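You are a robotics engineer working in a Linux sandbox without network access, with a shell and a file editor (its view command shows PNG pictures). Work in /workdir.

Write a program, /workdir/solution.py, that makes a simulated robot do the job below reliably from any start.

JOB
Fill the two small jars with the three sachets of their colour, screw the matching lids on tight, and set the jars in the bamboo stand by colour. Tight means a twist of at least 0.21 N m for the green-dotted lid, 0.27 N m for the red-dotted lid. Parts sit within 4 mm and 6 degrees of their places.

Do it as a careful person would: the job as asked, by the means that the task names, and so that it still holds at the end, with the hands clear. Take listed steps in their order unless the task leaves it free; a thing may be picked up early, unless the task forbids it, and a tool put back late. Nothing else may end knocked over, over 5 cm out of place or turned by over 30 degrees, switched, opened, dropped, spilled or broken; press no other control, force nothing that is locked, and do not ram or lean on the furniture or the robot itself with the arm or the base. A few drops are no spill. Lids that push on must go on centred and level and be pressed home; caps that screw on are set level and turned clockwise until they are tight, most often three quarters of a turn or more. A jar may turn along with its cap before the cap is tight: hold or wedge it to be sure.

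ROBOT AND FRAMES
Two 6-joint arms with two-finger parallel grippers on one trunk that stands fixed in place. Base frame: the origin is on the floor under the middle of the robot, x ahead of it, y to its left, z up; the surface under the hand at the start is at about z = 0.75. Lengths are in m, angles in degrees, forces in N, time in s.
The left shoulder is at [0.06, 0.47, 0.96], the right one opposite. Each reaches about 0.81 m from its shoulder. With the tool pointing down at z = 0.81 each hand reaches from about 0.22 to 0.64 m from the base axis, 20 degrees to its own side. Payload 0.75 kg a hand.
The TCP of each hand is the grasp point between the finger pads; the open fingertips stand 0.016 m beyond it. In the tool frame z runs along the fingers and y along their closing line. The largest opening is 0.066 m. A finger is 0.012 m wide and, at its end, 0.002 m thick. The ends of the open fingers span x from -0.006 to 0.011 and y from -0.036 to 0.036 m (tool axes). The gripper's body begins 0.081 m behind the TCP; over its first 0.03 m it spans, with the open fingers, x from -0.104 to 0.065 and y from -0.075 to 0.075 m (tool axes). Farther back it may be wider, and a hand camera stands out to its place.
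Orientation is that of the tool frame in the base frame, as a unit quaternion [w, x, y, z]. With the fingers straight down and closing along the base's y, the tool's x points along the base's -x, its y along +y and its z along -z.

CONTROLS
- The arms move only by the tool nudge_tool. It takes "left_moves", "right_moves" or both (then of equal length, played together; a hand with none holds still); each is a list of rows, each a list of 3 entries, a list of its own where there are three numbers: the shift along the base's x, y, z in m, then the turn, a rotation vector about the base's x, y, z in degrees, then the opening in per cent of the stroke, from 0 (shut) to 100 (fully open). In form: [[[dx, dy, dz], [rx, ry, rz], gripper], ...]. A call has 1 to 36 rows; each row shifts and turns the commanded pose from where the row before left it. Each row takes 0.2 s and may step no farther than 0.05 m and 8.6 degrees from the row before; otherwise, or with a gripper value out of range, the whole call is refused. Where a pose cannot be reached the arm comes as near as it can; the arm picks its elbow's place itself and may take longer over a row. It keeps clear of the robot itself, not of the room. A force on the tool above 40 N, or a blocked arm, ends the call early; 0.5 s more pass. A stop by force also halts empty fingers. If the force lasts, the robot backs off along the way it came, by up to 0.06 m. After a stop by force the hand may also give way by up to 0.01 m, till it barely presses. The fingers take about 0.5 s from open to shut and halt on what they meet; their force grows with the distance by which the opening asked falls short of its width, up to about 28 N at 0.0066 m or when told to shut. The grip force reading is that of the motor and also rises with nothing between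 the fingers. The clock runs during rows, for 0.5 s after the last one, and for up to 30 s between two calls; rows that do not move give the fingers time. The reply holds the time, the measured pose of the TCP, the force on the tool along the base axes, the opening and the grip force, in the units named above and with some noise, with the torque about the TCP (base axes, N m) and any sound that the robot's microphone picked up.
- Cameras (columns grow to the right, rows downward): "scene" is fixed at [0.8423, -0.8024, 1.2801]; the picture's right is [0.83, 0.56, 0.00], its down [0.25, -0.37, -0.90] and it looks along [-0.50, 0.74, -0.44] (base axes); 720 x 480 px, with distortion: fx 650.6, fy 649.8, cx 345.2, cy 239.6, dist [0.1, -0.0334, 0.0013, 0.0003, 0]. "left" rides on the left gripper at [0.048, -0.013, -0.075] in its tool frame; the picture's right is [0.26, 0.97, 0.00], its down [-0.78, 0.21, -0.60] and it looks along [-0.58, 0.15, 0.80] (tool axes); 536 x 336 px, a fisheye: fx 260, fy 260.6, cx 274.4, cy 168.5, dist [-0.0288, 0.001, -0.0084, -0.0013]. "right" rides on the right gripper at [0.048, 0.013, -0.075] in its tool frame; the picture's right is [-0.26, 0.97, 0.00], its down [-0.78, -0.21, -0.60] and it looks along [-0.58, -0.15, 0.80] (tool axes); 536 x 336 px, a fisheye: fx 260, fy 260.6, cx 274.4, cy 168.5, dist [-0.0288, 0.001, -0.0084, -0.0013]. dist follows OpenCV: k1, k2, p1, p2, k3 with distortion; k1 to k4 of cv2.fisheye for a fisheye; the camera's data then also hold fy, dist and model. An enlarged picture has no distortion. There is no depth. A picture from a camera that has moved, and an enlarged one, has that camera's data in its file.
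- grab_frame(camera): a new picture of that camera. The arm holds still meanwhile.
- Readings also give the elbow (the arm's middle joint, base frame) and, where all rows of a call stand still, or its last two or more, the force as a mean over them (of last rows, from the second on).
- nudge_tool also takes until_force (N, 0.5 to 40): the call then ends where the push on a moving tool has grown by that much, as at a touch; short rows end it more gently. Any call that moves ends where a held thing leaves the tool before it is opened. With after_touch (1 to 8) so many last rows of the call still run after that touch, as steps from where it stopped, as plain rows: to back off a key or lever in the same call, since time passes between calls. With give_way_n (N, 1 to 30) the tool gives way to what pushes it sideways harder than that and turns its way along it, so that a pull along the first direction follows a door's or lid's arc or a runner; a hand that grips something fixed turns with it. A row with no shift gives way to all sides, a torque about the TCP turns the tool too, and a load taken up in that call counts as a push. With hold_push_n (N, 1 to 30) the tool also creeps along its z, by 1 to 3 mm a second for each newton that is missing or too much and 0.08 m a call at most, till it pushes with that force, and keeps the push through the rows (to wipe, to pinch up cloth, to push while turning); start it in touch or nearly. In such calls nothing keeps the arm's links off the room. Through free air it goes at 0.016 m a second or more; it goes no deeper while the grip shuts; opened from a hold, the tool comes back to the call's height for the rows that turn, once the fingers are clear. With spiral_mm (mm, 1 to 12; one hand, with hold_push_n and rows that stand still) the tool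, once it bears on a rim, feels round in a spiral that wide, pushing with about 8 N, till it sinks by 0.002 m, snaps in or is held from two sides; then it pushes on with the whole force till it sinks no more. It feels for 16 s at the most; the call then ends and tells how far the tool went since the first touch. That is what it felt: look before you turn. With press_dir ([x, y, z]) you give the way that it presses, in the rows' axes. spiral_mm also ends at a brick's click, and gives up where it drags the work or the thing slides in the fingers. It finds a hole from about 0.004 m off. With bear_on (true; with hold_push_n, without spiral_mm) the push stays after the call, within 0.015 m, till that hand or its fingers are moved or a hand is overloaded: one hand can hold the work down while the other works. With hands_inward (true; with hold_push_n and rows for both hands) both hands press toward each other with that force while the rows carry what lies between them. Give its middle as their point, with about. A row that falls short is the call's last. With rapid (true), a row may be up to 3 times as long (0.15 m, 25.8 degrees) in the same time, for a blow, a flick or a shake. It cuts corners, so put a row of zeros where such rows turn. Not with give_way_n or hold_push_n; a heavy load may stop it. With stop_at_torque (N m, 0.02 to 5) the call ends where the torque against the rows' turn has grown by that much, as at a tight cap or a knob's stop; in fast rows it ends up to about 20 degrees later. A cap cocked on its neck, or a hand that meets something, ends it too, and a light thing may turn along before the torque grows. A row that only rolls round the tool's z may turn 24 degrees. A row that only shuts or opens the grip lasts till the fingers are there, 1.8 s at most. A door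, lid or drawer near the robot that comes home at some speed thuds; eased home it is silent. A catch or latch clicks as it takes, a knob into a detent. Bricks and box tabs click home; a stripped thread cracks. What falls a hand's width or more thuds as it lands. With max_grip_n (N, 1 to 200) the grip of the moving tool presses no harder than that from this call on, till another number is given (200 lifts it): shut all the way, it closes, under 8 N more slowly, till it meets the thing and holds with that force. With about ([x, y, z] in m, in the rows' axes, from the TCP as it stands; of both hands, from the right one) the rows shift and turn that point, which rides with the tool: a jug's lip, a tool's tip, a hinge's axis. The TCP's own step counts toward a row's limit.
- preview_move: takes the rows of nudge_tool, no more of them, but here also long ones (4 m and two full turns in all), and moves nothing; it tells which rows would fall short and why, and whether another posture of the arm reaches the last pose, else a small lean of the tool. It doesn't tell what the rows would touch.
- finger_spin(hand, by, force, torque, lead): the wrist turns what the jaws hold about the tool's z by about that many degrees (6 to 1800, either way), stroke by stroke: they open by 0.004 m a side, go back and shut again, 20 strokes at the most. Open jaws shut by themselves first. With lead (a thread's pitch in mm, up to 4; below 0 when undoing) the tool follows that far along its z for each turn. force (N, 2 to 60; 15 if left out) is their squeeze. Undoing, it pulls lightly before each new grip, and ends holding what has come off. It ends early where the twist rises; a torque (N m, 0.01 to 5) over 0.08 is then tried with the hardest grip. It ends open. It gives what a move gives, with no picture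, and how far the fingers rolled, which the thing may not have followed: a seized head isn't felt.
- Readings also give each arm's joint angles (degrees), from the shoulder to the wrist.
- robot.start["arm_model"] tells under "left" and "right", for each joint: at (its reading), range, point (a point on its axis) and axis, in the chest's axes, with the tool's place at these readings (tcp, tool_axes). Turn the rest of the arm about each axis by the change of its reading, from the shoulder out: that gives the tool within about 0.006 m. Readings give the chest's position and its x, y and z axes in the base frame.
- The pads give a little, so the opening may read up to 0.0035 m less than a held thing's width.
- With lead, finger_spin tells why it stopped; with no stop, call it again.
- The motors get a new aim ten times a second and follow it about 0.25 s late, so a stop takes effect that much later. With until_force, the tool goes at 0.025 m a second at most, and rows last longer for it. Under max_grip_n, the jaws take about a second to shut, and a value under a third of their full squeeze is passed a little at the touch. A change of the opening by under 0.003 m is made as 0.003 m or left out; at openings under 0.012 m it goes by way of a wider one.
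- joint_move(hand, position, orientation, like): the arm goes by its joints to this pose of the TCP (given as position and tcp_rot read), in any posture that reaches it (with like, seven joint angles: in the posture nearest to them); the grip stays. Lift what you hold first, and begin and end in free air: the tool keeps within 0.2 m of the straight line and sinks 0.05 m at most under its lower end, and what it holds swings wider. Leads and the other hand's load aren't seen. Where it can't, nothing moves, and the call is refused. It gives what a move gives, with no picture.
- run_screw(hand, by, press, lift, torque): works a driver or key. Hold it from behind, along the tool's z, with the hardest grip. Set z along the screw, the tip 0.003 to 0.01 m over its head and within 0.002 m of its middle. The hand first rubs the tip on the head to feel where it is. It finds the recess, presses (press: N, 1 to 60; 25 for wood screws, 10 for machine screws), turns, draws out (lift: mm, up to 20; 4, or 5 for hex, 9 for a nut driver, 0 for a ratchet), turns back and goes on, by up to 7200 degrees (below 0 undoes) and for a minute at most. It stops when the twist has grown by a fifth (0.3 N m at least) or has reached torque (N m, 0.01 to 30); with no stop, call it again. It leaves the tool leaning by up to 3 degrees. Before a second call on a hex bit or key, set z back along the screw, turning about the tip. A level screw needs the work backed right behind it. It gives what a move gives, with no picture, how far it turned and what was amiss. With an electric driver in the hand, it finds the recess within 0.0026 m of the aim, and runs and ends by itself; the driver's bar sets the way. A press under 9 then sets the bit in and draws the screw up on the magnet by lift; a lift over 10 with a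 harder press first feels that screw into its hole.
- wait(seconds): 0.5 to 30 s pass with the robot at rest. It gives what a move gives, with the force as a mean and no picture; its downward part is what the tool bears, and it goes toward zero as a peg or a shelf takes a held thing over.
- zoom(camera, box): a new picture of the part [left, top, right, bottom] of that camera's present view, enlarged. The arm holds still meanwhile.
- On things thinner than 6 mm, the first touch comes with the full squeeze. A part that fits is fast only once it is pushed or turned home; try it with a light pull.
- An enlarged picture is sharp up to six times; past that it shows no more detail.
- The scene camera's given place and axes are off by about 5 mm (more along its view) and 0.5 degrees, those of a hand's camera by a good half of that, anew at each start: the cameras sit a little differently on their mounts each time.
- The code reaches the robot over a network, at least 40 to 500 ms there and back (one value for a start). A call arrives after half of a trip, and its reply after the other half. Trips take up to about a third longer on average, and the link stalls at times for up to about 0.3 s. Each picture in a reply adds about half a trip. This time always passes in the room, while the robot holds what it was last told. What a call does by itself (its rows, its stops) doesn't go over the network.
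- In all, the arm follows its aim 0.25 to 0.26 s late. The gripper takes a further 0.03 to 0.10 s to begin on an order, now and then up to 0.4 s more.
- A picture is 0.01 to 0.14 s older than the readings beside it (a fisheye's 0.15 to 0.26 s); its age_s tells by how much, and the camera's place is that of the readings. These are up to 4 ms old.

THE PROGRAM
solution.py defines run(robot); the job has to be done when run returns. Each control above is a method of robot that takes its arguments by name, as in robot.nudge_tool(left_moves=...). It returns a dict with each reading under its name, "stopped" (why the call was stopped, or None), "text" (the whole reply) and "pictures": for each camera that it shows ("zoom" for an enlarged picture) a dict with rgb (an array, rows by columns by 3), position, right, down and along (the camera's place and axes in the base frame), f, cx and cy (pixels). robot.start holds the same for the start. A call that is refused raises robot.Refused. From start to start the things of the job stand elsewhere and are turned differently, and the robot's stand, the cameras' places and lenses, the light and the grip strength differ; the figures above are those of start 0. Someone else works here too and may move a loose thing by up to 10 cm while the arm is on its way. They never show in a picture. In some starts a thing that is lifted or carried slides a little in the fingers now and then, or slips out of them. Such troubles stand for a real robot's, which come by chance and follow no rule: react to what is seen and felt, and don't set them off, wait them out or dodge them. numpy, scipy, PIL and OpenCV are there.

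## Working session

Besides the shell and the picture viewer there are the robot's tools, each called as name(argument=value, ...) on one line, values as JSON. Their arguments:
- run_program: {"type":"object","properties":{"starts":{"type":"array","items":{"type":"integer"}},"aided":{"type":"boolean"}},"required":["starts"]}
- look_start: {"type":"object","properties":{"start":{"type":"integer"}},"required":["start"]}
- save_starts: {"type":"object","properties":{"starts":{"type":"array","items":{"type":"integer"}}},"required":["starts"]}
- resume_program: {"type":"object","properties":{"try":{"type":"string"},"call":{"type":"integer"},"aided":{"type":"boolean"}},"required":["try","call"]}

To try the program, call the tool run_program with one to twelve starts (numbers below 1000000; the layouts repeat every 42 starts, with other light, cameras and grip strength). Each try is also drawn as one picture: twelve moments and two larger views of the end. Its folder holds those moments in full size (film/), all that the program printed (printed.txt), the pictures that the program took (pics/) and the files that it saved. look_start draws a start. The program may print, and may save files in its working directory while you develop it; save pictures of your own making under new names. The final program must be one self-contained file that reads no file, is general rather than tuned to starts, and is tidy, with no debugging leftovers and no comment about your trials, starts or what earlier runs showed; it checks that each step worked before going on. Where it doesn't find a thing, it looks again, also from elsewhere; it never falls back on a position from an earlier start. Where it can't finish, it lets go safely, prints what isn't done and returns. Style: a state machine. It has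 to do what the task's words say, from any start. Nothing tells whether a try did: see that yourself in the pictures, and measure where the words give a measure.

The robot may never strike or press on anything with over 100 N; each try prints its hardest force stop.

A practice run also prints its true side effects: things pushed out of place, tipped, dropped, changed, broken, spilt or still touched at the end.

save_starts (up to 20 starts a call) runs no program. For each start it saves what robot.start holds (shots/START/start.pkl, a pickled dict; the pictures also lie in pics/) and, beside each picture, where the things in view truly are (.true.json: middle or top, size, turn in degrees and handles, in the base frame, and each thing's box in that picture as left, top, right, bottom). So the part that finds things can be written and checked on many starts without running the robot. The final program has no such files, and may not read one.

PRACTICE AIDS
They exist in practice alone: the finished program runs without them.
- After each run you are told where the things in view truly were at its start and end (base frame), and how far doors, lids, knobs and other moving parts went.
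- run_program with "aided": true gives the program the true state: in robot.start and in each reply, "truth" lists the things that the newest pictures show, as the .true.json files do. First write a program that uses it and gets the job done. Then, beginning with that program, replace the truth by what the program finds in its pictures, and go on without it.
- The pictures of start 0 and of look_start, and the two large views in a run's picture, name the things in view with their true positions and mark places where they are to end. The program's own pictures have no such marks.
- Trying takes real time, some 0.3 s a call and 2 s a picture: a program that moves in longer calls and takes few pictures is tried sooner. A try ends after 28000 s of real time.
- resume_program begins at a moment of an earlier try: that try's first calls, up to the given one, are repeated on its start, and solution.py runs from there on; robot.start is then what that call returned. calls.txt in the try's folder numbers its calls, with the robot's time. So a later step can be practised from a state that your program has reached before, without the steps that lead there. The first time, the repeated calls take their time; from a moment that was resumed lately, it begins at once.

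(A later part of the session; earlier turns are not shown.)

run_program(starts=[1,2,3,4,5,6,8,9], aided=true)

```text
start 1: the program ran to its end; ended at 1355 s after 629 calls; force stops 0; side effects: none; picture: runs/028_start1/film.png
truly, at the start (base frame, m): bamboo jar stand middle [0.45, 0.017, 0.762], turned 92.0 degrees; small jar middle [0.426, -0.291, 0.817], turned -87.0 degrees; slim tea sachet middle [0.302, 0.187, 0.816], turned -94.0 degrees; slim tea sachet middle [0.294, 0.075, 0.816], turned -94.0 degrees; slim tea sachet middle [0.342, 0.128, 0.816], turned -94.0 degrees; small jar middle [0.615, -0.067, 0.817], turned -19.0 degrees; slim tea sachet middle [0.298, 0.131, 0.816], turned -94.0 degrees; slim tea sachet middle [0.346, 0.184, 0.816], turned -94.0 degrees; slim tea sachet middle [0.338, 0.072, 0.816], turned -94.0 degrees; green-dotted lid middle [0.316, -0.186, 0.758], turned -87.0 degrees; red-dotted lid middle [0.453, -0.131, 0.758], turned -95.0 degrees; sachet rack middle [0.32, 0.129, 0.775], turned -94.0 degrees; kitchen scale tare button middle [0.557, 0.14, 0.769], slid to -0.0 (shut 0.0, open 0.002); kitchen scale middle [0.64, 0.2, 0.759], turned -87.0 degrees; cereal bowl middle [0.63, -0.23, 0.784], turned -90.0 degrees; big white box middle [0.641, 0.515, 0.827], turned -92.0 degrees
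truly, at the end (base frame, m): bamboo jar stand middle [0.45, 0.017, 0.762], turned 92.0 degrees; small jar middle [0.452, -0.03, 0.822], turned -103.0 degrees; slim tea sachet middle [0.463, -0.027, 0.82], turned -73.0 degrees; slim tea sachet middle [0.45, -0.034, 0.82], turned -72.0 degrees; slim tea sachet middle [0.455, -0.026, 0.82], turned -72.0 degrees; small jar middle [0.448, 0.064, 0.822], turned -31.0 degrees; slim tea sachet middle [0.453, 0.064, 0.82], turned -112.0 degrees; slim tea sachet middle [0.46, 0.06, 0.82], turned -112.0 degrees; slim tea sachet middle [0.444, 0.062, 0.82], turned -112.0 degrees; green-dotted lid middle [0.452, -0.03, 0.884], turned 79.0 degrees; red-dotted lid middle [0.448, 0.064, 0.884], turned -39.0 degrees; sachet rack middle [0.32, 0.13, 0.775], turned -94.0 degrees; kitchen scale tare button middle [0.557, 0.14, 0.769], slid to -0.0 (shut 0.0, open 0.002)
truly, parts that move: kitchen scale tare button slides from 0 (shut) to 2 (open) mm: -0 at the start, -0 to -0 on the way, -0 at the end; top desk pedestal drawer slides from 0 (shut) to 455 (open) mm: 0 at the start, 0 to 0 on the way, 0 at the end; dial turns from 0 (shut) to 355 (open) degrees: 0 at the start, 0 to 0 on the way, 0 at the end; printer print button slides from 0 (shut) to 2 (open) mm: -0 at the start, -0 to -0 on the way, -0 at the end
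troubles 2 left 0 0 0

start 2: the program ran to its end; ended at 1176 s after 595 calls; force stops 0; side effects: none; picture: runs/028_start2/film.png
truly, at the start (base frame, m): bamboo jar stand middle [0.472, -0.125, 0.762], turned 147.0 degrees; small jar middle [0.501, -0.362, 0.817], turned 7.0 degrees; slim tea sachet middle [0.362, 0.201, 0.816], turned -85.0 degrees; slim tea sachet middle [0.371, 0.09, 0.816], turned -85.0 degrees; slim tea sachet middle [0.41, 0.149, 0.816], turned -85.0 degrees; small jar middle [0.495, -0.266, 0.817], turned 0.0 degrees; slim tea sachet middle [0.367, 0.146, 0.816], turned -85.0 degrees; slim tea sachet middle [0.406, 0.205, 0.816], turned -85.0 degrees; slim tea sachet middle [0.415, 0.094, 0.816], turned -85.0 degrees; green-dotted lid middle [0.345, -0.265, 0.758], turned -90.0 degrees; red-dotted lid middle [0.337, -0.35, 0.758], turned -96.0 degrees; sachet rack middle [0.389, 0.147, 0.775], turned -85.0 degrees; kitchen scale tare button middle [0.557, 0.04, 0.769], slid to -0.0 (shut 0.0, open 0.002); kitchen scale middle [0.64, 0.1, 0.759], turned -87.0 degrees
truly, at the end (base frame, m): bamboo jar stand middle [0.472, -0.125, 0.762], turned 147.0 degrees; small jar middle [0.512, -0.152, 0.822], turned -17.0 degrees; slim tea sachet middle [0.524, -0.153, 0.82], turned -94.0 degrees; slim tea sachet middle [0.507, -0.153, 0.82], turned -104.0 degrees; slim tea sachet middle [0.514, -0.156, 0.82], turned -104.0 degrees; small jar middle [0.434, -0.1, 0.822], turned 14.0 degrees; slim tea sachet middle [0.436, -0.095, 0.82], turned -63.0 degrees; slim tea sachet middle [0.445, -0.094, 0.82], turned -65.0 degrees; slim tea sachet middle [0.431, -0.102, 0.82], turned -65.0 degrees; green-dotted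 lid middle [0.512, -0.152, 0.884], turned 33.0 degrees; red-dotted lid middle [0.434, -0.1, 0.884], turned 38.0 degrees; sachet rack middle [0.388, 0.147, 0.775], turned -85.0 degrees
truly, parts that move: kitchen scale tare button slides from 0 (shut) to 2 (open) mm: -0 at the start, -0 to -0 on the way, -0 at the end; top desk pedestal drawer slides from 0 (shut) to 455 (open) mm: 0 at the start, 0 to 0 on the way, 0 at the end
troubles 2 left 0 0 0

start 3: the program ran to its end; ended at 406 s after 244 calls; force stops 10, the hardest at 45 N; side effects: tj jar green is still touched; picture: runs/028_start3/film.png
truly, at the start (base frame, m): bamboo jar stand middle [0.516, -0.186, 0.762], turned 25.0 degrees; small jar middle [0.476, -0.421, 0.817], turned 59.0 degrees; slim tea sachet middle [0.346, 0.13, 0.816], turned -101.0 degrees; slim tea sachet middle [0.326, 0.02, 0.816], turned -101.0 degrees; slim tea sachet middle [0.379, 0.067, 0.816], turned -101.0 degrees; small jar middle [0.433, -0.318, 0.817], turned -67.0 degrees; slim tea sachet middle [0.336, 0.075, 0.816], turned -101.0 degrees; slim tea sachet middle [0.39, 0.122, 0.816], turned -101.0 degrees; slim tea sachet middle [0.369, 0.012, 0.816], turned -101.0 degrees; green-dotted lid middle [0.326, -0.311, 0.758], turned -81.0 degrees; red-dotted lid middle [0.327, -0.447, 0.758], turned -78.0 degrees; sachet rack middle [0.358, 0.071, 0.775], turned -101.0 degrees; kitchen scale tare button middle [0.557, -0.01, 0.769], slid to -0.0 (shut 0.0, open 0.002); kitchen scale middle [0.64, 0.05, 0.759], turned -87.0 degrees; cereal bowl middle [0.63, -0.38, 0.784], turned -90.0 degrees
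truly, at the end (base frame, m): bamboo jar stand middle [0.516, -0.186, 0.762], turned 25.0 degrees; small jar middle [0.357, -0.425, 0.835], turned 32.0 degrees; slim tea sachet middle [0.365, -0.431, 0.832], turned -113.0 degrees; slim tea sachet middle [0.349, -0.422, 0.834], turned -112.0 degrees; slim tea sachet middle [0.357, -0.429, 0.833], turned -112.0 degrees; small jar middle [0.433, -0.318, 0.817], turned -67.0 degrees; slim tea sachet middle [0.336, 0.075, 0.816], turned -100.0 degrees; slim tea sachet middle [0.39, 0.122, 0.816], turned -100.0 degrees; slim tea sachet middle [0.37, 0.012, 0.816], turned -101.0 degrees; green-dotted lid middle [0.304, -0.355, 0.758], turned -120.0 degrees; red-dotted lid middle [0.328, -0.446, 0.762], turned -78.0 degrees; cereal bowl middle [0.63, -0.38, 0.784], turned -90.0 degrees; sachet rack middle [0.358, 0.071, 0.775], turned -100.0 degrees; top desk pedestal drawer middle [0.503, -0.22, 0.503], slid to 0.0 (shut 0.0, open 0.455)
truly, parts that move: kitchen scale tare button slides from 0 (shut) to 2 (open) mm: -0 at the start, -0 to -0 on the way, -0 at the end; top desk pedestal drawer slides from 0 (shut) to 455 (open) mm: 0 at the start, 0 to 0 on the way, 0 at the end
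troubles 14 left 1 2 2

start 4: the program ran to its end; ended at 1654 s after 1070 calls; force stops 1, the hardest at 40 N; side effects: none; picture: runs/028_start4/film.png
truly, at the start (base frame, m): bamboo jar stand middle [0.397, -0.088, 0.762], turned 28.0 degrees; small jar middle [0.427, -0.328, 0.817], turned -71.0 degrees; slim tea sachet middle [0.374, 0.177, 0.816], turned -97.0 degrees; slim tea sachet middle [0.36, 0.066, 0.816], turned -97.0 degrees; slim tea sachet middle [0.411, 0.116, 0.816], turned -97.0 degrees; small jar middle [0.473, -0.22, 0.817], turned 3.0 degrees; slim tea sachet middle [0.367, 0.122, 0.816], turned -97.0 degrees; slim tea sachet middle [0.418, 0.172, 0.816], turned -97.0 degrees; slim tea sachet middle [0.403, 0.061, 0.816], turned -97.0 degrees; green-dotted lid middle [0.339, -0.216, 0.758], turned -85.0 degrees; red-dotted lid middle [0.345, -0.315, 0.758], turned -90.0 degrees; sachet rack middle [0.389, 0.119, 0.775], turned -97.0 degrees; kitchen scale tare button middle [0.557, 0.09, 0.769], slid to -0.0 (shut 0.0, open 0.002); cereal bowl middle [0.63, -0.28, 0.784], turned -90.0 degrees; kitchen scale middle [0.64, 0.15, 0.759], turned -87.0 degrees
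truly, at the end (base frame, m): bamboo jar stand middle [0.397, -0.088, 0.762], turned 28.0 degrees; small jar middle [0.392, -0.021, 0.798], turned 178.0 degrees; slim tea sachet middle [0.383, -0.029, 0.795], turned 156.0 degrees; slim tea sachet middle [0.395, -0.018, 0.793], turned 141.0 degrees; slim tea sachet middle [0.389, -0.023, 0.792], turned 141.0 degrees; small jar middle [0.515, -0.266, 0.817], turned -26.0 degrees; slim tea sachet middle [0.52, -0.27, 0.815], turned -105.0 degrees; slim tea sachet middle [0.528, -0.269, 0.815], turned -105.0 degrees; slim tea sachet middle [0.512, -0.265, 0.815], turned -106.0 degrees; green-dotted lid middle [0.339, -0.216, 0.758], turned -85.0 degrees; red-dotted lid middle [0.515, -0.266, 0.879], turned -10.0 degrees; sachet rack middle [0.389, 0.119, 0.775], turned -97.0 degrees
truly, parts that move: kitchen scale tare button slides from 0 (shut) to 2 (open) mm: -0 at the start, -0 to -0 on the way, -0 at the end; top desk pedestal drawer slides from 0 (shut) to 455 (open) mm: 0 at the start, 0 to 0 on the way, 0 at the end
troubles 14 left 0 1 2

start 5: the program ran to its end; ended at 1775 s after 1121 calls; force stops 0; side effects: none; picture: runs/028_start5/film.png
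truly, at the start (base frame, m): bamboo jar stand middle [0.5, 0.017, 0.762], turned 175.0 degrees; small jar middle [0.531, -0.272, 0.817], turned -44.0 degrees; slim tea sachet middle [0.497, 0.237, 0.816], turned -90.0 degrees; slim tea sachet middle [0.497, 0.125, 0.816], turned -90.0 degrees; slim tea sachet middle [0.541, 0.182, 0.816], turned -90.0 degrees; small jar middle [0.59, -0.158, 0.817], turned -19.0 degrees; slim tea sachet middle [0.497, 0.181, 0.816], turned -90.0 degrees; slim tea sachet middle [0.541, 0.238, 0.816], turned -90.0 degrees; slim tea sachet middle [0.541, 0.126, 0.816], turned -90.0 degrees; green-dotted lid middle [0.499, -0.103, 0.758], turned -108.0 degrees; red-dotted lid middle [0.445, -0.265, 0.758], turned -90.0 degrees; sachet rack middle [0.519, 0.181, 0.775], turned -90.0 degrees; kitchen scale tare button middle [0.657, 0.14, 0.769], slid to -0.0 (shut 0.0, open 0.002); kitchen scale middle [0.74, 0.2, 0.759], turned -87.0 degrees
truly, at the end (base frame, m): bamboo jar stand middle [0.498, 0.042, 0.762], turned 157.0 degrees; small jar middle [0.542, 0.024, 0.822], turned -76.0 degrees; slim tea sachet middle [0.555, 0.025, 0.82], turned -88.0 degrees; slim tea sachet middle [0.54, 0.027, 0.82], turned -88.0 degrees; slim tea sachet middle [0.547, 0.026, 0.82], turned -88.0 degrees; small jar middle [0.455, 0.061, 0.822], turned -12.0 degrees; slim tea sachet middle [0.455, 0.063, 0.82], turned -69.0 degrees; slim tea sachet middle [0.463, 0.065, 0.82], turned -69.0 degrees; slim tea sachet middle [0.447, 0.059, 0.82], turned -69.0 degrees; green-dotted lid middle [0.542, 0.024, 0.884], turned 43.0 degrees; red-dotted lid middle [0.455, 0.061, 0.884], turned 65.0 degrees; sachet rack middle [0.519, 0.182, 0.775], turned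 -90.0 degrees
truly, parts that move: kitchen scale tare button slides from 0 (shut) to 2 (open) mm: -0 at the start, -0 to -0 on the way, -0 at the end; top desk pedestal drawer slides from 0 (shut) to 455 (open) mm: 0 at the start, 0 to 0 on the way, 0 at the end; dial turns from 0 (shut) to 355 (open) degrees: 0 at the start, 0 to 0 on the way, 0 at the end
troubles 14 left 0 0 1

start 6: the program ran to its end; ended at 700 s after 415 calls; force stops 1, the hardest at 42 N; side effects: tj jar red is still touched; tj jar red/cap is still touched; picture: runs/028_start6/film.png
truly, at the start (base frame, m): bamboo jar stand middle [0.486, -0.221, 0.762], turned 42.0 degrees; small jar middle [0.399, -0.495, 0.817], turned -141.0 degrees; slim tea sachet middle [0.334, 0.084, 0.816], turned -106.0 degrees; slim tea sachet middle [0.304, -0.024, 0.816], turned -106.0 degrees; slim tea sachet middle [0.361, 0.018, 0.816], turned -106.0 degrees; small jar middle [0.41, -0.363, 0.817], turned 99.0 degrees; slim tea sachet middle [0.319, 0.03, 0.816], turned -106.0 degrees; slim tea sachet middle [0.377, 0.072, 0.816], turned -106.0 degrees; slim tea sachet middle [0.346, -0.036, 0.816], turned -106.0 degrees; green-dotted lid middle [0.289, -0.329, 0.758], turned -101.0 degrees; red-dotted lid middle [0.293, -0.489, 0.758], turned -72.0 degrees; sachet rack middle [0.34, 0.024, 0.775], turned -106.0 degrees; kitchen scale tare button middle [0.507, -0.059, 0.769], slid to -0.0 (shut 0.0, open 0.002); cereal bowl middle [0.58, -0.43, 0.784], turned -90.0 degrees; kitchen scale middle [0.59, 0.0, 0.759], turned -87.0 degrees; big white box middle [0.591, 0.315, 0.827], turned -92.0 degrees
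truly, at the end (base frame, m): bamboo jar stand middle [0.491, -0.218, 0.762], turned 44.0 degrees; small jar middle [0.492, -0.487, 0.817], turned 179.0 degrees; slim tea sachet middle [0.505, -0.49, 0.815], turned -102.0 degrees; slim tea sachet middle [0.488, -0.487, 0.815], turned -95.0 degrees; slim tea sachet middle [0.498, -0.484, 0.815], turned -100.0 degrees; small jar middle [0.304, -0.216, 0.838], turned 128.0 degrees; slim tea sachet middle [0.308, -0.213, 0.836], turned -39.0 degrees; slim tea sachet middle [0.312, -0.206, 0.836], turned -40.0 degrees; slim tea sachet middle [0.304, -0.22, 0.836], turned -39.0 degrees; green-dotted lid middle [0.289, -0.329, 0.758], turned -100.0 degrees; red-dotted lid middle [0.305, -0.214, 0.9], turned 125.0 degrees; sachet rack middle [0.34, 0.024, 0.775], turned -106.0 degrees; kitchen scale tare button middle [0.507, -0.059, 0.769], slid to -0.0 (shut 0.0, open 0.002); cereal bowl middle [0.58, -0.43, 0.784], turned -90.0 degrees; kitchen scale middle [0.59, 0.0, 0.759], turned -87.0 degrees; big white box middle [0.591, 0.315, 0.827], turned -92.0 degrees
truly, parts that move: kitchen scale tare button slides from 0 (shut) to 2 (open) mm: -0 at the start, -0 to -0 on the way, -0 at the end; controller grip button slides from 0 (shut) to 3 (open) mm: -0 at the start, -0 to -0 on the way, -0 at the end
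troubles 14 left 0 1 2

start 8: the program ran to its end; ended at 1052 s after 556 calls; force stops 0; side effects: none; picture: runs/028_start8/film.png
truly, at the start (base frame, m): bamboo jar stand middle [0.392, -0.071, 0.762], turned -111.0 degrees; small jar middle [0.486, -0.333, 0.817], turned -180.0 degrees; slim tea sachet middle [0.433, 0.207, 0.816], turned -91.0 degrees; slim tea sachet middle [0.432, 0.095, 0.816], turned -91.0 degrees; slim tea sachet middle [0.477, 0.15, 0.816], turned -91.0 degrees; small jar middle [0.45, -0.235, 0.817], turned -67.0 degrees; slim tea sachet middle [0.433, 0.151, 0.816], turned -91.0 degrees; slim tea sachet middle [0.477, 0.206, 0.816], turned -91.0 degrees; slim tea sachet middle [0.476, 0.094, 0.816], turned -91.0 degrees; green-dotted lid middle [0.361, -0.218, 0.758], turned -88.0 degrees; red-dotted lid middle [0.324, -0.349, 0.758], turned -76.0 degrees; sachet rack middle [0.455, 0.151, 0.775], turned -91.0 degrees; cereal bowl middle [0.63, -0.28, 0.784], turned -90.0 degrees; kitchen scale middle [0.64, 0.15, 0.759], turned -87.0 degrees
truly, at the end (base frame, m): bamboo jar stand middle [0.392, -0.071, 0.762], turned -111.0 degrees; small jar middle [0.411, -0.028, 0.822], turned -99.0 degrees; slim tea sachet middle [0.405, -0.016, 0.82], turned 25.0 degrees; slim tea sachet middle [0.415, -0.028, 0.82], turned 25.0 degrees; slim tea sachet middle [0.408, -0.022, 0.82], turned 25.0 degrees; small jar middle [0.376, -0.116, 0.822], turned -56.0 degrees; slim tea sachet middle [0.38, -0.116, 0.82], turned -44.0 degrees; slim tea sachet middle [0.383, -0.109, 0.82], turned -44.0 degrees; slim tea sachet middle [0.375, -0.122, 0.82], turned -44.0 degrees; green-dotted lid middle [0.411, -0.028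, 0.884], turned 145.0 degrees; red-dotted lid middle [0.376, -0.116, 0.884], turned 90.0 degrees; sachet rack middle [0.455, 0.151, 0.775], turned -91.0 degrees
truly, parts that move: kitchen scale tare button slides from 0 (shut) to 2 (open) mm: -0 at the start, -0 to -0 on the way, -0 at the end; printer power button slides from 0 (shut) to 2 (open) mm: -0 at the start, -0 to -0 on the way, -0 at the end; dial turns from 0 (shut) to 355 (open) degrees: 0 at the start, 0 to 0 on the way, 0 at the end; printer print button slides from 0 (shut) to 2 (open) mm: -0 at the start, -0 to -0 on the way, -0 at the end; top desk pedestal drawer slides from 0 (shut) to 455 (open) mm: 0 at the start, 0 to 0 on the way, 0 at the end
troubles 1 left 0 0 0

start 9: the program ran to its end; ended at 1510 s after 968 calls; force stops 0; side effects: none; picture: runs/028_start9/film.png
truly, at the start (base frame, m): bamboo jar stand middle [0.516, -0.06, 0.762], turned 7.0 degrees; small jar middle [0.379, -0.222, 0.817], turned -121.0 degrees; slim tea sachet middle [0.362, 0.237, 0.816], turned -102.0 degrees; slim tea sachet middle [0.34, 0.127, 0.816], turned -102.0 degrees; slim tea sachet middle [0.394, 0.173, 0.816], turned -102.0 degrees; small jar middle [0.493, -0.18, 0.817], turned 165.0 degrees; slim tea sachet middle [0.351, 0.182, 0.816], turned -102.0 degrees; slim tea sachet middle [0.406, 0.228, 0.816], turned -102.0 degrees; slim tea sachet middle [0.383, 0.118, 0.816], turned -102.0 degrees; green-dotted lid middle [0.346, -0.073, 0.758], turned -121.0 degrees; red-dotted lid middle [0.389, -0.32, 0.758], turned -71.0 degrees; sachet rack middle [0.373, 0.177, 0.775], turned -102.0 degrees; cereal bowl middle [0.63, -0.28, 0.784], turned -90.0 degrees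; kitchen scale tare button middle [0.557, 0.09, 0.769], slid to -0.0 (shut 0.0, open 0.002); kitchen scale middle [0.64, 0.15, 0.759], turned -87.0 degrees
truly, at the end (base frame, m): bamboo jar stand middle [0.516, -0.06, 0.762], turned 7.0 degrees; small jar middle [0.288, 0.018, 0.817], turned -108.0 degrees; slim tea sachet middle [0.294, 0.029, 0.815], turned -29.0 degrees; slim tea sachet middle [0.284, 0.017, 0.815], turned -29.0 degrees; slim tea sachet middle [0.29, 0.022, 0.815], turned -29.0 degrees; small jar middle [0.514, -0.28, 0.817], turned 160.0 degrees; slim tea sachet middle [0.516, -0.283, 0.815], turned -93.0 degrees; slim tea sachet middle [0.526, -0.278, 0.815], turned -80.0 degrees; slim tea sachet middle [0.509, -0.282, 0.815], turned -92.0 degrees; green-dotted lid middle [0.309, -0.064, 0.758], turned 89.0 degrees; red-dotted lid middle [0.514, -0.28, 0.879], turned 43.0 degrees; sachet rack middle [0.373, 0.177, 0.775], turned -102.0 degrees
truly, parts that move: kitchen scale tare button slides from 0 (shut) to 2 (open) mm: -0 at the start, -0 to -0 on the way, -0 at the end; top desk pedestal drawer slides from 0 (shut) to 455 (open) mm: 0 at the start, 0 to 0 on the way, 0 at the end; dial turns from 0 (shut) to 355 (open) degrees: 0 at the start, 0 to 0 on the way, 0 at the end
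troubles 14 left 0 1 2
```

```bash
cd /workdir && wc -l src/*.py && cat src/60_job.py
```

```text
   216 src/00_base.py
   150 src/10_picture.py
   251 src/20_arm.py
   177 src/30_things.py
   202 src/40_scene.py
    50 src/45_table.py
   280 src/50_plans.py
   112 src/55_scout.py
   465 src/60_job.py
   108 src/dev.py
    34 src/hooks.py
  2045 total
# ---------------------------------------------------------------- the job

class Job:
    """A state machine: each state does one step, checks it and returns the next state."""

    MOST_STEPS, MOST_TROUBLES = 200, 14

    # How far toward the jar's lower wall the first, second and third sachet go, in its mouth and farther down.
    STACKING = ((-0.001, 0.004), (-0.003, 0.001), (-0.0065, -0.007))

    # A sachet goes in corner first. Its way, as (shift along its width, height of its foot, lean in degrees):
    WAY_IN = ((0.003, 0.137, -15), (-0.003, 0.131, -15), (-0.002, 0.124, -12), (0, 0.110, 0))

    def __init__(self, robot):
        self.robot, self.scene = robot, Scene(robot)
        self.plan = Planner(self.scene)
        self.scout = Scout(self.scene, self.plan)
        self.left, self.right = self.scene.arms
        self.jars = list(self.scene.jars.values())
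        self.jar = self.sachet = None
        self.tight, self.troubles, self.is_surveyed = set(), 0, False

    def run(self):
        state = self.survey
        for _ in range(self.MOST_STEPS):
            try:
                state = state()
            except (Trouble, self.robot.Refused) as trouble:
                print(f"{state.__name__}: {trouble}")
                self.troubles += 1
                self.plan.troubled += [arm.pose for arm in self.scene.arms]
                state = self.recover if self.troubles < self.MOST_TROUBLES else None
            if state is None:
                break
        self.finish()

    # -- what is left to do

    @property
    def lid(self):
        return self.scene.lids[self.jar.colour]

    def sachets_for(self, jar):
        return [sachet for sachet in self.scene.sachets if sachet.colour in (jar.colour, None) and sachet.holder is not jar]

    def unfilled(self):
        return [jar for jar in self.jars if self.sachets_for(jar)]

    def uncapped(self):
        return [jar for jar in self.jars if jar not in self.tight]

    def unplaced(self):
        return [jar for jar in self.jars if jar.holder is not self.scene.stand]

    # -- steps that several states share

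    def reach_round(self, arm, thing, tool, distance=0.045):
        """Bring the open fingers round a thing, after a last look at it from close by."""
        expected = thing.at(tool[2, 3] - thing.at(0)[2])
        height = tool[2, 3] - thing.at(0)[2]
        self.scout.travel(arm, backed(tool, distance))
        require(self.scene.track(arm, thing), f"the {thing.name} isn't where it was")
        tool = shifted(tool, thing.at(height) - expected)
        arm.settle(backed(tool, distance), 1.5 * MM)
        arm.settle(tool)

    def shut_on(self, arm, thing):
        arm.set_grip(0, thing.grip_force)
        require(self.feels(arm, thing), f"the {arm.side} hand hasn't got the {thing.name}")

    @staticmethod
    def feels(arm, thing):
        return -4 * MM < arm.opening - thing.width < 2 * MM

    def check_hold(self, arm, thing):
        require(self.feels(arm, thing) and self.scene.track(arm, thing), f"the {thing.name} has slipped out")
        require(self.sits_well(thing), f"the {thing.name} has slid in the fingers")

    @staticmethod
    def sits_well(thing):
        tool = inverse(thing.held)
        return not isinstance(thing, Jar) or tool[2, 3] < 0.104 and length(tool[:2, 3]) < 0.014 and tilt(tool) > 86 * DEG

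    def sticks_out(self, low, high):
        """Whether the right camera sees a sachet in the middle of the held jar's mouth, between two heights."""
        points = grid(np.linspace(-0.011, 0.011, 7), [0], np.linspace(low, high, 9))
        station = self.jar.pose @ inverse(STATION_TO_JAR)
        return self.scene.colour_share(self.right, self.jar.colour, apply(station, points)) > 0.22

    def leave_jar(self, height=0.22):
        """Draw the left hand back along the jar's axis."""
        rise = height - (inverse(self.jar.pose) @ self.left.pose)[2, 3]
        self.left.move(shifted(self.left.pose, self.jar.pose[:3, 2] * max(rise, 0)), touching=True)

    def let_go(self, arm):
        """Open a hand and back it off the way it points."""
        arm.set_grip(max(arm.opening + 0.012, SACHET_OPENING))
        arm.move(backed(arm.pose, 0.05), touching=True)

    def put_back(self, arm):
        """Set what a hand holds down where it was taken from, and let go."""
        for thing in self.scene.held_by(arm):
            tool = thing.taken_from @ inverse(thing.held)
            if arm.miss(tool) > 0.01:
                over = shifted(tool, Z * (0.055 if isinstance(thing, Sachet) else 0.02))
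                self.scout.travel(arm, over)
                arm.settle(over, 1.5 * MM)
            arm.move(shifted(tool, -Z * 3 * MM), speed=0.03, touching=True)
            self.scene.put_down(thing, thing.pose)
        if arm.grip == 0:
            self.let_go(arm)

    def seat(self, thing, entry, depth, play):
        """Lower a held thing through a pose. If it lands on a rim, lift it and try where it's likeliest to fit."""
        right, line = self.right, np.arange(-5, 5.1, 0.5) * MM
        offsets = grid(line, line, [0])
        odds, fits = np.exp(-(length(offsets) / (2 * MM)) ** 2 / 2), length(offsets[:, None] - offsets) < play
        for _ in range(8):
            right.dip(shifted(entry, offsets[(fits @ odds).argmax()]) @ inverse(thing.held), depth)
            beside = offsets - (thing.at(0) - entry[:3, 3]) * (1, 1, 0)
            self.check_hold(right, thing)
            height, is_level = thing.at(0)[2] - entry[2, 3], tilt(thing.pose) < 4 * DEG
            if height < -3 * MM and is_level:
                return
            odds[length(beside) < play] *= 0.1
            if isinstance(thing, Lid) and not is_level:
                odds[beside @ thing.pose[:3, 2] > 0] *= 0.2
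            right.move(shifted(right.pose, Z * (0.012 - height)), touching=True)
            self.check_hold(right, thing)
        raise Trouble(f"the {thing.name} doesn't go into its place")

    def lid_sits_level(self):
        """Measure a lid that has been set on its jar."""
        scene = self.scene
        scene.put(self.lid, self.jar, frame(Z * Jar.LID_SET), scene.ON_NECK)
        if not scene.track(self.right, self.lid) or apart(self.lid.pose, self.jar.pose) > 0.015:
            scene.put_down(self.lid, self.lid.pose)
            raise Trouble(f"the {self.lid.name} isn't on its jar")
        return tilt(self.lid.pose) < 4 * DEG and self.lid.held[2, 3] < Jar.LID_SET + 5.5 * MM

    # -- states

    def survey(self):
        scene, scout = self.scene, self.scout
        for arm, other, things in ((self.right, self.left, scene.loose[:-1]), (self.left, self.right, [scene.rack])):
            scout.withdraw(other)
            arm.set_grip(STROKE)
            scout.calibrate(arm, things)
        if not self.plan.table:
            scout.read_colours(self.left)
            scout.search(self.left, scene.loose)
            for thing in scene.loose:
                require(thing.found, f"the {thing.name} isn't found")
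            self.plan.table = TableMap(scene, scout.wide_views)
        self.is_surveyed = True
        return self.find_again

    def choose_step(self):
        """Both jars are filled, then both are capped, then both go into the stand."""
        for thing in self.scene.held_by(self.right):
            self.jar = self.scene.jars[thing.colour]
            if isinstance(thing, Lid):
                return self.steady_jar
            return self.present_jar if thing in self.unfilled() else self.put_jar
        if self.unfilled():
            waiting = [self.scene.jars[sachet.colour] for sachet in self.scene.held_by(self.left)]
            self.jar = self.plan.easiest(waiting or self.unfilled())
        elif self.uncapped():
            self.jar, ready = self.plan.next_to_cap(self.uncapped())
            if ready:
                return self.steady_jar
        elif self.unplaced():
            self.jar = self.plan.next_to_stand(self.unplaced())
        else:
            return self.inspect
        return self.take_jar

    def take_jar(self):
        right, jar = self.right, self.jar
        self.scout.withdraw(self.left)
        right.set_grip(STROKE)
        grips = LEVEL_GRIPS if self.unfilled() else ANY_GRIPS
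        if not self.uncapped():
            require(self.scout.check(right, self.scene.stand), "the stand isn't where it was")
            grips = self.plan.grips_for_well(jar, self.plan.room(jar))
        tool, _ = self.plan.side_hold(right, jar.pose, self.plan.room(jar), grips)
        require(tool is not None, f"there is no room to grip the {jar.name}")
        self.reach_round(right, jar, tool)
        self.shut_on(right, jar)
        self.scene.put_in_hand(jar, right)
        right.move(shifted(right.pose, Z * 0.025), touching=True)
        self.check_hold(right, jar)
        return self.choose_step

    def present_jar(self):
        station = self.plan.station(self.jar)
        self.scout.travel(self.right, station @ STATION_TO_JAR @ inverse(self.jar.held))
        self.check_hold(self.right, self.jar)
        return self.pick_sachet

    def pick_sachet(self):
        left = self.left
        for self.sachet in self.scene.held_by(left):
            return self.insert_sachet
        self.sachet = self.sachets_for(self.jar)[0]
        left.set_grip(SACHET_OPENING)
        require(self.scout.check(left, self.scene.rack), "the rack isn't where it was")
        tool = self.plan.sachet_hold(self.sachet)
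        self.scout.travel(left, shifted(tool, Z * 0.04))
        left.settle(shifted(tool, Z * 0.04), 1.5 * MM)
        left.settle(tool)
        self.shut_on(left, self.sachet)
        self.scene.put_in_hand(self.sachet, left)
        left.move(shifted(left.pose, Z * 0.055), touching=True)
        require(self.feels(left, self.sachet), "the sachet hasn't come along")
        return self.insert_sachet

    def insert_sachet(self):
        left, right, jar, sachet, scene = self.left, self.right, self.jar, self.sachet, self.scene
        in_mouth, farther_down = self.STACKING[3 - len(self.sachets_for(jar))]

        def tool(along, height, lean, aside=in_mouth):
            foot = frame((along, aside, height), rot(Y * lean * DEG))
            return jar.pose @ inverse(STATION_TO_JAR) @ foot @ inverse(sachet.held)

        def is_down_to(height):
            return (inverse(jar.pose) @ sachet.pose)[2, 3] < height + 5 * MM

        self.scout.travel(left, tool(self.plan.jar_view(inverse(sachet.held))[0], 0.165, 0))
        require(self.feels(left, sachet), "the sachet has slipped out")
        self.check_hold(right, jar)
        scene.sight(left, jar)
        for _ in range(3):
            along, _, lean = self.WAY_IN[0]
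            left.move(tool(along, 0.168, lean), speed=0.12)
            require(self.feels(left, sachet) and scene.track(right, sachet), "the sachet isn't seen over the jar")
            left.settle(tool(along, 0.15, lean), 1.2 * MM, speed=0.04)
            left.move(*(tool(*point) for point in self.WAY_IN), speed=0.025, touching=True)
            if is_down_to(self.WAY_IN[-1][1]) and self.sticks_out(0.14, 0.17):
                left.move(tool(0, 0.095, 0, farther_down), tool(0, 0.045, 0, farther_down), speed=0.04, touching=True)
                if is_down_to(0.045):
                    return self.release_sachet
            left.move(tool(0, 0.16, 0), touching=True)
            self.check_hold(right, jar)
        raise Trouble("the sachet doesn't go into the jar")

    def release_sachet(self):
        """Let go of a sachet in the jar. If it is wedged in the neck, push it down with the fingertips."""
        left, jar = self.left, self.jar
        left.set_grip(0.02)
        self.leave_jar()
        self.scene.put(self.sachet, jar, frame(), self.scene.FIXED)
        if self.sticks_out(0.126, 0.142):
            over = left.pose
            left.set_grip(0)
            left.move(shifted(over, jar.at(Jar.HEIGHT + 0.008) - over[:3, 3]), over, speed=0.03, touching=True)
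            left.set_grip(0.02)
            require(not self.sticks_out(0.126, 0.142), f"a sachet sticks out of the {jar.name}")
        return self.pick_sachet if self.sachets_for(jar) else self.put_jar

    def put_jar(self):
        """Set the held jar where it is needed next."""
        right, jar, scene = self.right, self.jar, self.scene
        self.scout.withdraw(self.left)
        require(self.feels(right, jar) and scene.track(right, jar), f"the {jar.name} has slipped out")
        place = None
        if not self.uncapped() and self.plan.next_to_stand(self.unplaced()) is jar:
            return self.stand_jar
        if not self.unfilled() and jar in self.uncapped():
            place, _ = self.plan.capping_place(jar)
        if place is None:
            place, _ = self.plan.parking_place(jar)
        require(place is not None, f"there is no room to set the {jar.name} down")
        place = self.hover(place, 0.012)
        self.lower(place)
        scene.put_down(jar, jar.pose)
        self.let_go(right)
        require(scene.sight(right, jar), f"the {jar.name} doesn't stand where it was put")
        return self.choose_step

    def hover(self, place, height):
        """Carry the jar to a height over a place. Gives the place, turned the way the jar faces."""
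        right, jar = self.right, self.jar
        tool, _ = self.plan.side_hold(right, place, self.plan.room(jar), [(0, inverse(jar.held))])
        require(tool is not None, f"there is no room for the hand with the {jar.name}")
        place = tool @ jar.held
        self.scout.travel(right, shifted(tool, Z * (height + 0.01)))
        require(self.feels(right, jar) and self.scene.track(right, jar), f"the {jar.name} has slipped out")
        right.settle(shifted(place, Z * height) @ inverse(jar.held), 1.5 * MM)
        return place

    def lower(self, place, beyond=0.004):
        """Lower the jar till it bears on something. Gives how high over the place that is."""
        self.right.move(shifted(place, -Z * beyond) @ inverse(self.jar.held), speed=0.025, touching=True)
        return self.jar.at(0)[2] - place[2, 3]

    def steady_jar(self):
        left, jar = self.left, self.jar
        self.scout.withdraw(self.right)
        left.set_grip(STROKE)
        tool, _ = self.plan.side_hold(left, jar.pose, self.plan.room(jar), LEVEL_GRIPS)
        require(tool is not None, f"there is no room to steady the {jar.name}")
        self.reach_round(left, jar, tool)
        self.shut_on(left, jar)
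        self.scene.loosen(jar, self.scene.STANDING / 20)
        require(self.scene.sight(left, jar), f"the {jar.name} isn't seen in the hand")
        return self.set_lid if self.lid.holder is self.right else self.pick_lid

    def pick_lid(self):
        """Take the lid from the table, or grip it anew on its jar."""
        right, lid, is_seated = self.right, self.lid, False
        right.set_grip(STROKE)
        if lid.holder:
            self.scout.travel(right, backed(self.plan.wound_back(lid.at(0)) @ LID_GRIP))
            is_seated = self.lid_sits_level()
            tool = self.plan.wound_back(lid.at(0)) @ LID_GRIP
        else:
            require(self.scout.check(right, self.jar, 2), f"the {self.jar.name} isn't seen")
            tool, _ = self.plan.lid_hold(lid, self.scene.solids(right, lid))
            require(tool is not None, f"there is no room to grip the {lid.name}")
        self.reach_round(right, lid, tool, 0.04)
        self.shut_on(right, lid)
        return self.screw_lid if is_seated else self.lift_lid

    def lift_lid(self):
        self.scene.put_in_hand(self.lid, self.right)
        self.right.move(shifted(self.right.pose, Z * 0.03), touching=True)
        self.check_hold(self.right, self.lid)
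        return self.set_lid

    def set_lid(self):
        right, lid = self.right, self.lid
        entry = self.plan.wound_back(self.jar.at(Jar.HEIGHT + 0.5 * MM))
        self.scout.travel(right, shifted(entry, Z * 0.02) @ inverse(lid.held))
        self.check_hold(right, lid)
        self.seat(lid, entry, 0.0105, 1.3 * MM)
        is_askew = tilt(lid.held) < 177 * DEG
        self.scene.put(lid, self.jar, frame(Z * Jar.LID_SET), self.scene.ON_NECK)
        if is_askew:
            self.let_go(right)
        return self.pick_lid if is_askew else self.screw_lid

    def screw_lid(self):
        """Turn the lid stroke by stroke till it is tight. If it gets cocked, undo the stroke and set it anew."""
        right, jar, lid, scene = self.right, self.jar, self.lid, self.scene
        for _ in range(4):
            is_tight = self.twist_stroke(Lid.TIGHT[jar.colour])
            right.send([right.at_rest(right.joints)])
            if not self.lid_sits_level():
                right.follow(right.roll_to(-165 * DEG), touching=True)
                return self.lift_lid
            if is_tight:
                break
            right.set_grip(STROKE)
            right.follow(right.roll_to(-150 * DEG))
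            self.shut_on(right, lid)
        else:
            raise Trouble(f"the {lid.name} doesn't get tight")
        self.tight.add(jar)
        scene.put(lid, jar, frame(Z * Jar.LID_HOME), scene.ON_NECK / 5)
        self.let_go(right)
        scene.loosen(jar, scene.STANDING / 8)
        self.let_go(self.left)
        scene.sight(self.left, jar)
        return self.choose_step

    def twist_stroke(self, needed):
        """Turn the lid as far as the wrist goes, under a light press. Tells whether it has become tight."""
        right, running, twists = self.right, [], []
        command = shifted(right.at_rest(right.joints), -Z * 0.007)
        while right.joints[5] < 155 * DEG:
            free = np.median(running) if len(running) > 2 else 0.09
            step = (3 if twists and twists[-1] > free + 0.07 else 12) * DEG
            command = shifted(command, -Z * 0.0036 * step / (2 * np.pi)) @ turn(Z * step)
            right.send([command])
            twists.append(right.torque[2])
            running += twists[-1:] * bool(twists[-1] < 0.17)
            if any(len(twists) >= count and min(twists[-count:]) > free + needed + spare for count, spare in ((2, 0.12), (5, 0.05))):
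                return True
        return False

    def stand_jar(self):
        right, jar, scene = self.right, self.jar, self.scene
        place = self.hover(scene.stand.well(jar.colour), 0.03)
        for _ in self.scout.look_round(self.left, place[:3, 3] + Z * 0.05, 3):
            if scene.shown(self.left, scene.stand)[1] > 0.3 and scene.track(self.left, scene.stand) and scene.sight(self.left, jar):
                break
        require(not scene.stand.is_missed, "the stand isn't where it was")
        place = frame(scene.stand.well(jar.colour)[:3, 3], place[:3, :3])
        self.seat(jar, shifted(place, Z * 0.016), 0.007, 1.8 * MM)
        self.lower(place)
        scene.put(jar, scene.stand, inverse(scene.stand.pose) @ place, np.r_[MM, MM, 0.3 * MM, 0.2 * DEG, 0.2 * DEG, 0.2])
        self.let_go(right)
        require(scene.sight(right, jar), f"the {jar.name} doesn't stand in its well")
        return self.choose_step

    def inspect(self):
        """A last look at both jars."""
        scene = self.scene
        self.scout.withdraw(self.left)
        for jar in self.jars:
            scene.loosen(jar, scene.STANDING / 20)
            if not (self.scout.check(self.right, scene.lids[jar.colour])
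                    and apart(jar.pose, scene.stand.well(jar.colour)) < 6 * MM):
                scene.put_down(jar, jar.pose)
                raise Trouble(f"the {jar.name} has left its well")
        return None

    def recover(self):
        """See what the hands still hold. After several troubles put it down and calibrate the arms anew."""
        scene = self.scene
        self.is_surveyed &= self.troubles % 5 > 0
        for sachet in scene.held_by(self.left):
            if Jar.body.distance(apply(inverse(self.jar.pose), sachet.at(0.006))) < 0:
                if not self.feels(self.left, sachet):
                    return self.release_sachet
                self.leave_jar(0.27)
        for arm in scene.arms:
            is_held_well = False
            for thing in scene.held_by(arm):
                if abs(arm.opening / thing.width - 0.9) > 0.3:
                    scene.put_down(thing, thing.pose)
                    thing.is_missed = True
                else:
                    is_held_well = thing is self.sachet or self.scout.finds_in_hand(arm, thing) and self.sits_well(thing)
            if not (is_held_well and self.is_surveyed):
                self.put_back(arm)
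        if not scene.held_by(self.right):
            for thing in scene.loose:
                thing.is_missed = not thing.holder
        return self.find_again if self.is_surveyed else self.survey

    def find_again(self):
        """Search with the empty hands for whatever has been missed."""
        scene = self.scene
        self.scout.withdraw(self.left)
        for arm in (self.right, self.left):
            missed = [thing for thing in scene.loose if thing.is_missed and not thing.holder]
            if missed and not scene.held_by(arm):
                self.scout.search(arm, missed)
                self.scout.withdraw(arm)
        for thing in scene.loose:
            if thing.is_missed and not thing.holder:
                require(scene.held_by(self.right), f"the {thing.name} isn't found")
                self.put_back(self.right)
                return self.recover
        for sachet in scene.sachets:
            if not sachet.holder:
                require(self.scout.finds_in_pocket(self.left, sachet), "a sachet is lost")
        return self.choose_step

    def finish(self):
        """Put down whatever is still held, take the hands away and tell what isn't done."""
        for arm, step in itertools.product(self.scene.arms, (self.put_back, self.scout.withdraw)):
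            try:
                step(arm)
            except (Trouble, self.robot.Refused) as trouble:
                print(f"finish: {trouble}")
        for jars, what in ((self.unfilled(), "filled"), (self.uncapped(), "capped"), (self.unplaced(), "in the stand")):
            for jar in jars:
                print(f"Not done: the {jar.name} isn't {what}.")


def run(robot):
    Job(robot).run()
```

```bash
cd /workdir && cat tr.sh lg.sh; ./tr.sh 028 | head -150
```

```text
#!/bin/bash
# troubles of a run batch
for d in runs/$1_*; do echo "== $d $(tail -1 $d/out.txt | cut -c1-60)"; grep -B${2:-1} -E "^[a-z_]+: " $d/out.txt | grep -v '^--' | sed 's/  */ /g' | cut -c1-150 | head -${3:-6}; done
#!/bin/bash
# log lines of run $1 between calls $2 and $3
awk -v a=$2 -v b=$3 '{ if (match($0,/#[0-9]+/)) n=substr($0,RSTART+1,RLENGTH-1)+0; if (n>=a && n<=b) print }' runs/$1/out.txt | sed 's/  */ /g; s/\[ /[/g' | cut -c1-${4:-150}
== runs/028_start1 cpu 88.060702222 t 1354.5
 DROP at [ 366. -121.6 51.7] y62 t0.7
present_jar: the green jar has slipped out
 #164 sight l rack NO cov 0.00 odd -1.0 saw [10.4 6.2 0. ] now [354.3 161.4 -0. ] y-79 t0.0 ERR [34.3 32.4 -0. ] tilt 0/0.0
pick_sachet: the rack isn't where it was
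== runs/028_start2 cpu 68.731522133 t 1175.9
 DROP at [315.3 -54.9 28.2] y71 t16.6
present_jar: the green jar has slipped out
 #302 sight r red-dotted lid NO cov 0.00 odd -1.0 saw [ 33. -31. 0.] now [ 298.9 -301.3 -0.1] y-0 t0.0 ERR [-38.1 48.7 -0.1] tilt 0/0.0
pick_lid: the red-dotted lid isn't where it was
== runs/028_start3 cpu 23.846589693 t 406.3
 DROP at [314.6 -98.3 29.6] y71 t20.2
put_jar: the green jar has slipped out
#170 put_jar green jar t 307 open 20.4 41.1
put_jar: the green jar has slipped out
#172 put_jar green jar t 307 open 20.4 41.1
put_jar: the green jar has slipped out
== runs/028_start4 cpu 86.685186911 t 1654.0
#69 take_jar green jar t 74 open 65.9 65.9
take_jar: the right arm was stopped: stopped in row 6 (right hand): the force on the tool passed its limit at 40 N (the readings are from after the st
#260 steady_jar red jar t 482 open 20.2 65.9
steady_jar: the right arm was stopped: row 22 (row 22: the arm can't take that pose from this posture; short by 0.006 m and 3.0 degrees)
#375 take_jar red jar t 666 open 65.9 65.9
take_jar: the right arm was stopped: row 15 (row 15: the arm can't take that pose from this posture; short by 0.001 m and 5.0 degrees)
== runs/028_start5 cpu 58.662668607 t 1774.5
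 #262 sight l red jar NO cov 0.93 odd 21.3 saw [29.4 48.4 5.3] now [ 385.1 -179.3 -0.1] y58 t0.0 ERR [-38.9 -32.3 -4.1] tilt 17/0.0
steady_jar: the red jar isn't where it was
 #517 settle r 9 calls [0.4 0.7 3.3] [ 0.1 -0.6 0.3] q [ 30. 39. 134. -39. -79. 6.]
take_jar: the right hand doesn't get to its aim
 #606 sight r red jar OK cov 0.94 odd -1.0 saw [ -6.1 -10.9 0.5] now [449.8 12.8 25.9] y59 t5.2 ERR [ 1. 1.1 -0.4] tilt 6/5.2
stand_jar: the red jar has slid in the fingers
== runs/028_start6 cpu 70.547200563 t 699.6
 #371 sight r red jar NO cov 0.27 odd -1.0 saw [ -4.4 5.3 -32.1] now [ 492.5 -350.3 53.2] y23 t4.8 ERR [ 8.3 9.3 52. ] tilt 4/4.8
put_jar: the red jar has slipped out
 #376 settle r 1 calls [-0.3 0.5 1.1] [ 0.4 -0.1 0.1] q [ -1. 28. 145. -90. -83. 12.]
recover: the right arm was stopped: stopped in row 5 (right hand): the force on the tool passed its limit at 42 N (the readings are from after the sto
 #380 sight r red jar OK cov 0.73 odd -1.0 saw [-19.8 -85.3 -2.8] now [ 287.3 -291.4 14.7] y98 t17.1 ERR [ 0.1 3.9 -0.2] tilt 17/17.1
recover: the right arm was stopped: row 9 (row 9: joint 5 at its end (1 is at the shoulder); short by 0.01 m and 3.0 degrees)
== runs/028_start8 cpu 41.363494023 t 1051.9
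 DROP at [ 321.7 -350.4 116.5] y24 t0.3
set_lid: the red-dotted lid has slipped out
== runs/028_start9 cpu 85.05821999 t 1510.1
 #344 sight r red jar NO cov 0.16 odd -1.0 saw [ 1.2 35.1 2.7] now [ 339.6 -219. -0.1] y68 t0.0 ERR [-24.4 -72. -0.1] tilt 0/0.0
take_jar: the red jar isn't where it was
 DROP at [289. 10.7 156.5] y-148 t0.1
set_lid: the green-dotted lid has slipped out
 #465 sight r red jar OK cov 0.90 odd 0.4 saw [-0.8 0.5 0.7] now [ 508.5 -283.6 0. ] y15 t0.0 ERR [-5.5 -3.6 0. ] tilt 0/0.0
find_again: the green-dotted lid isn't found
```

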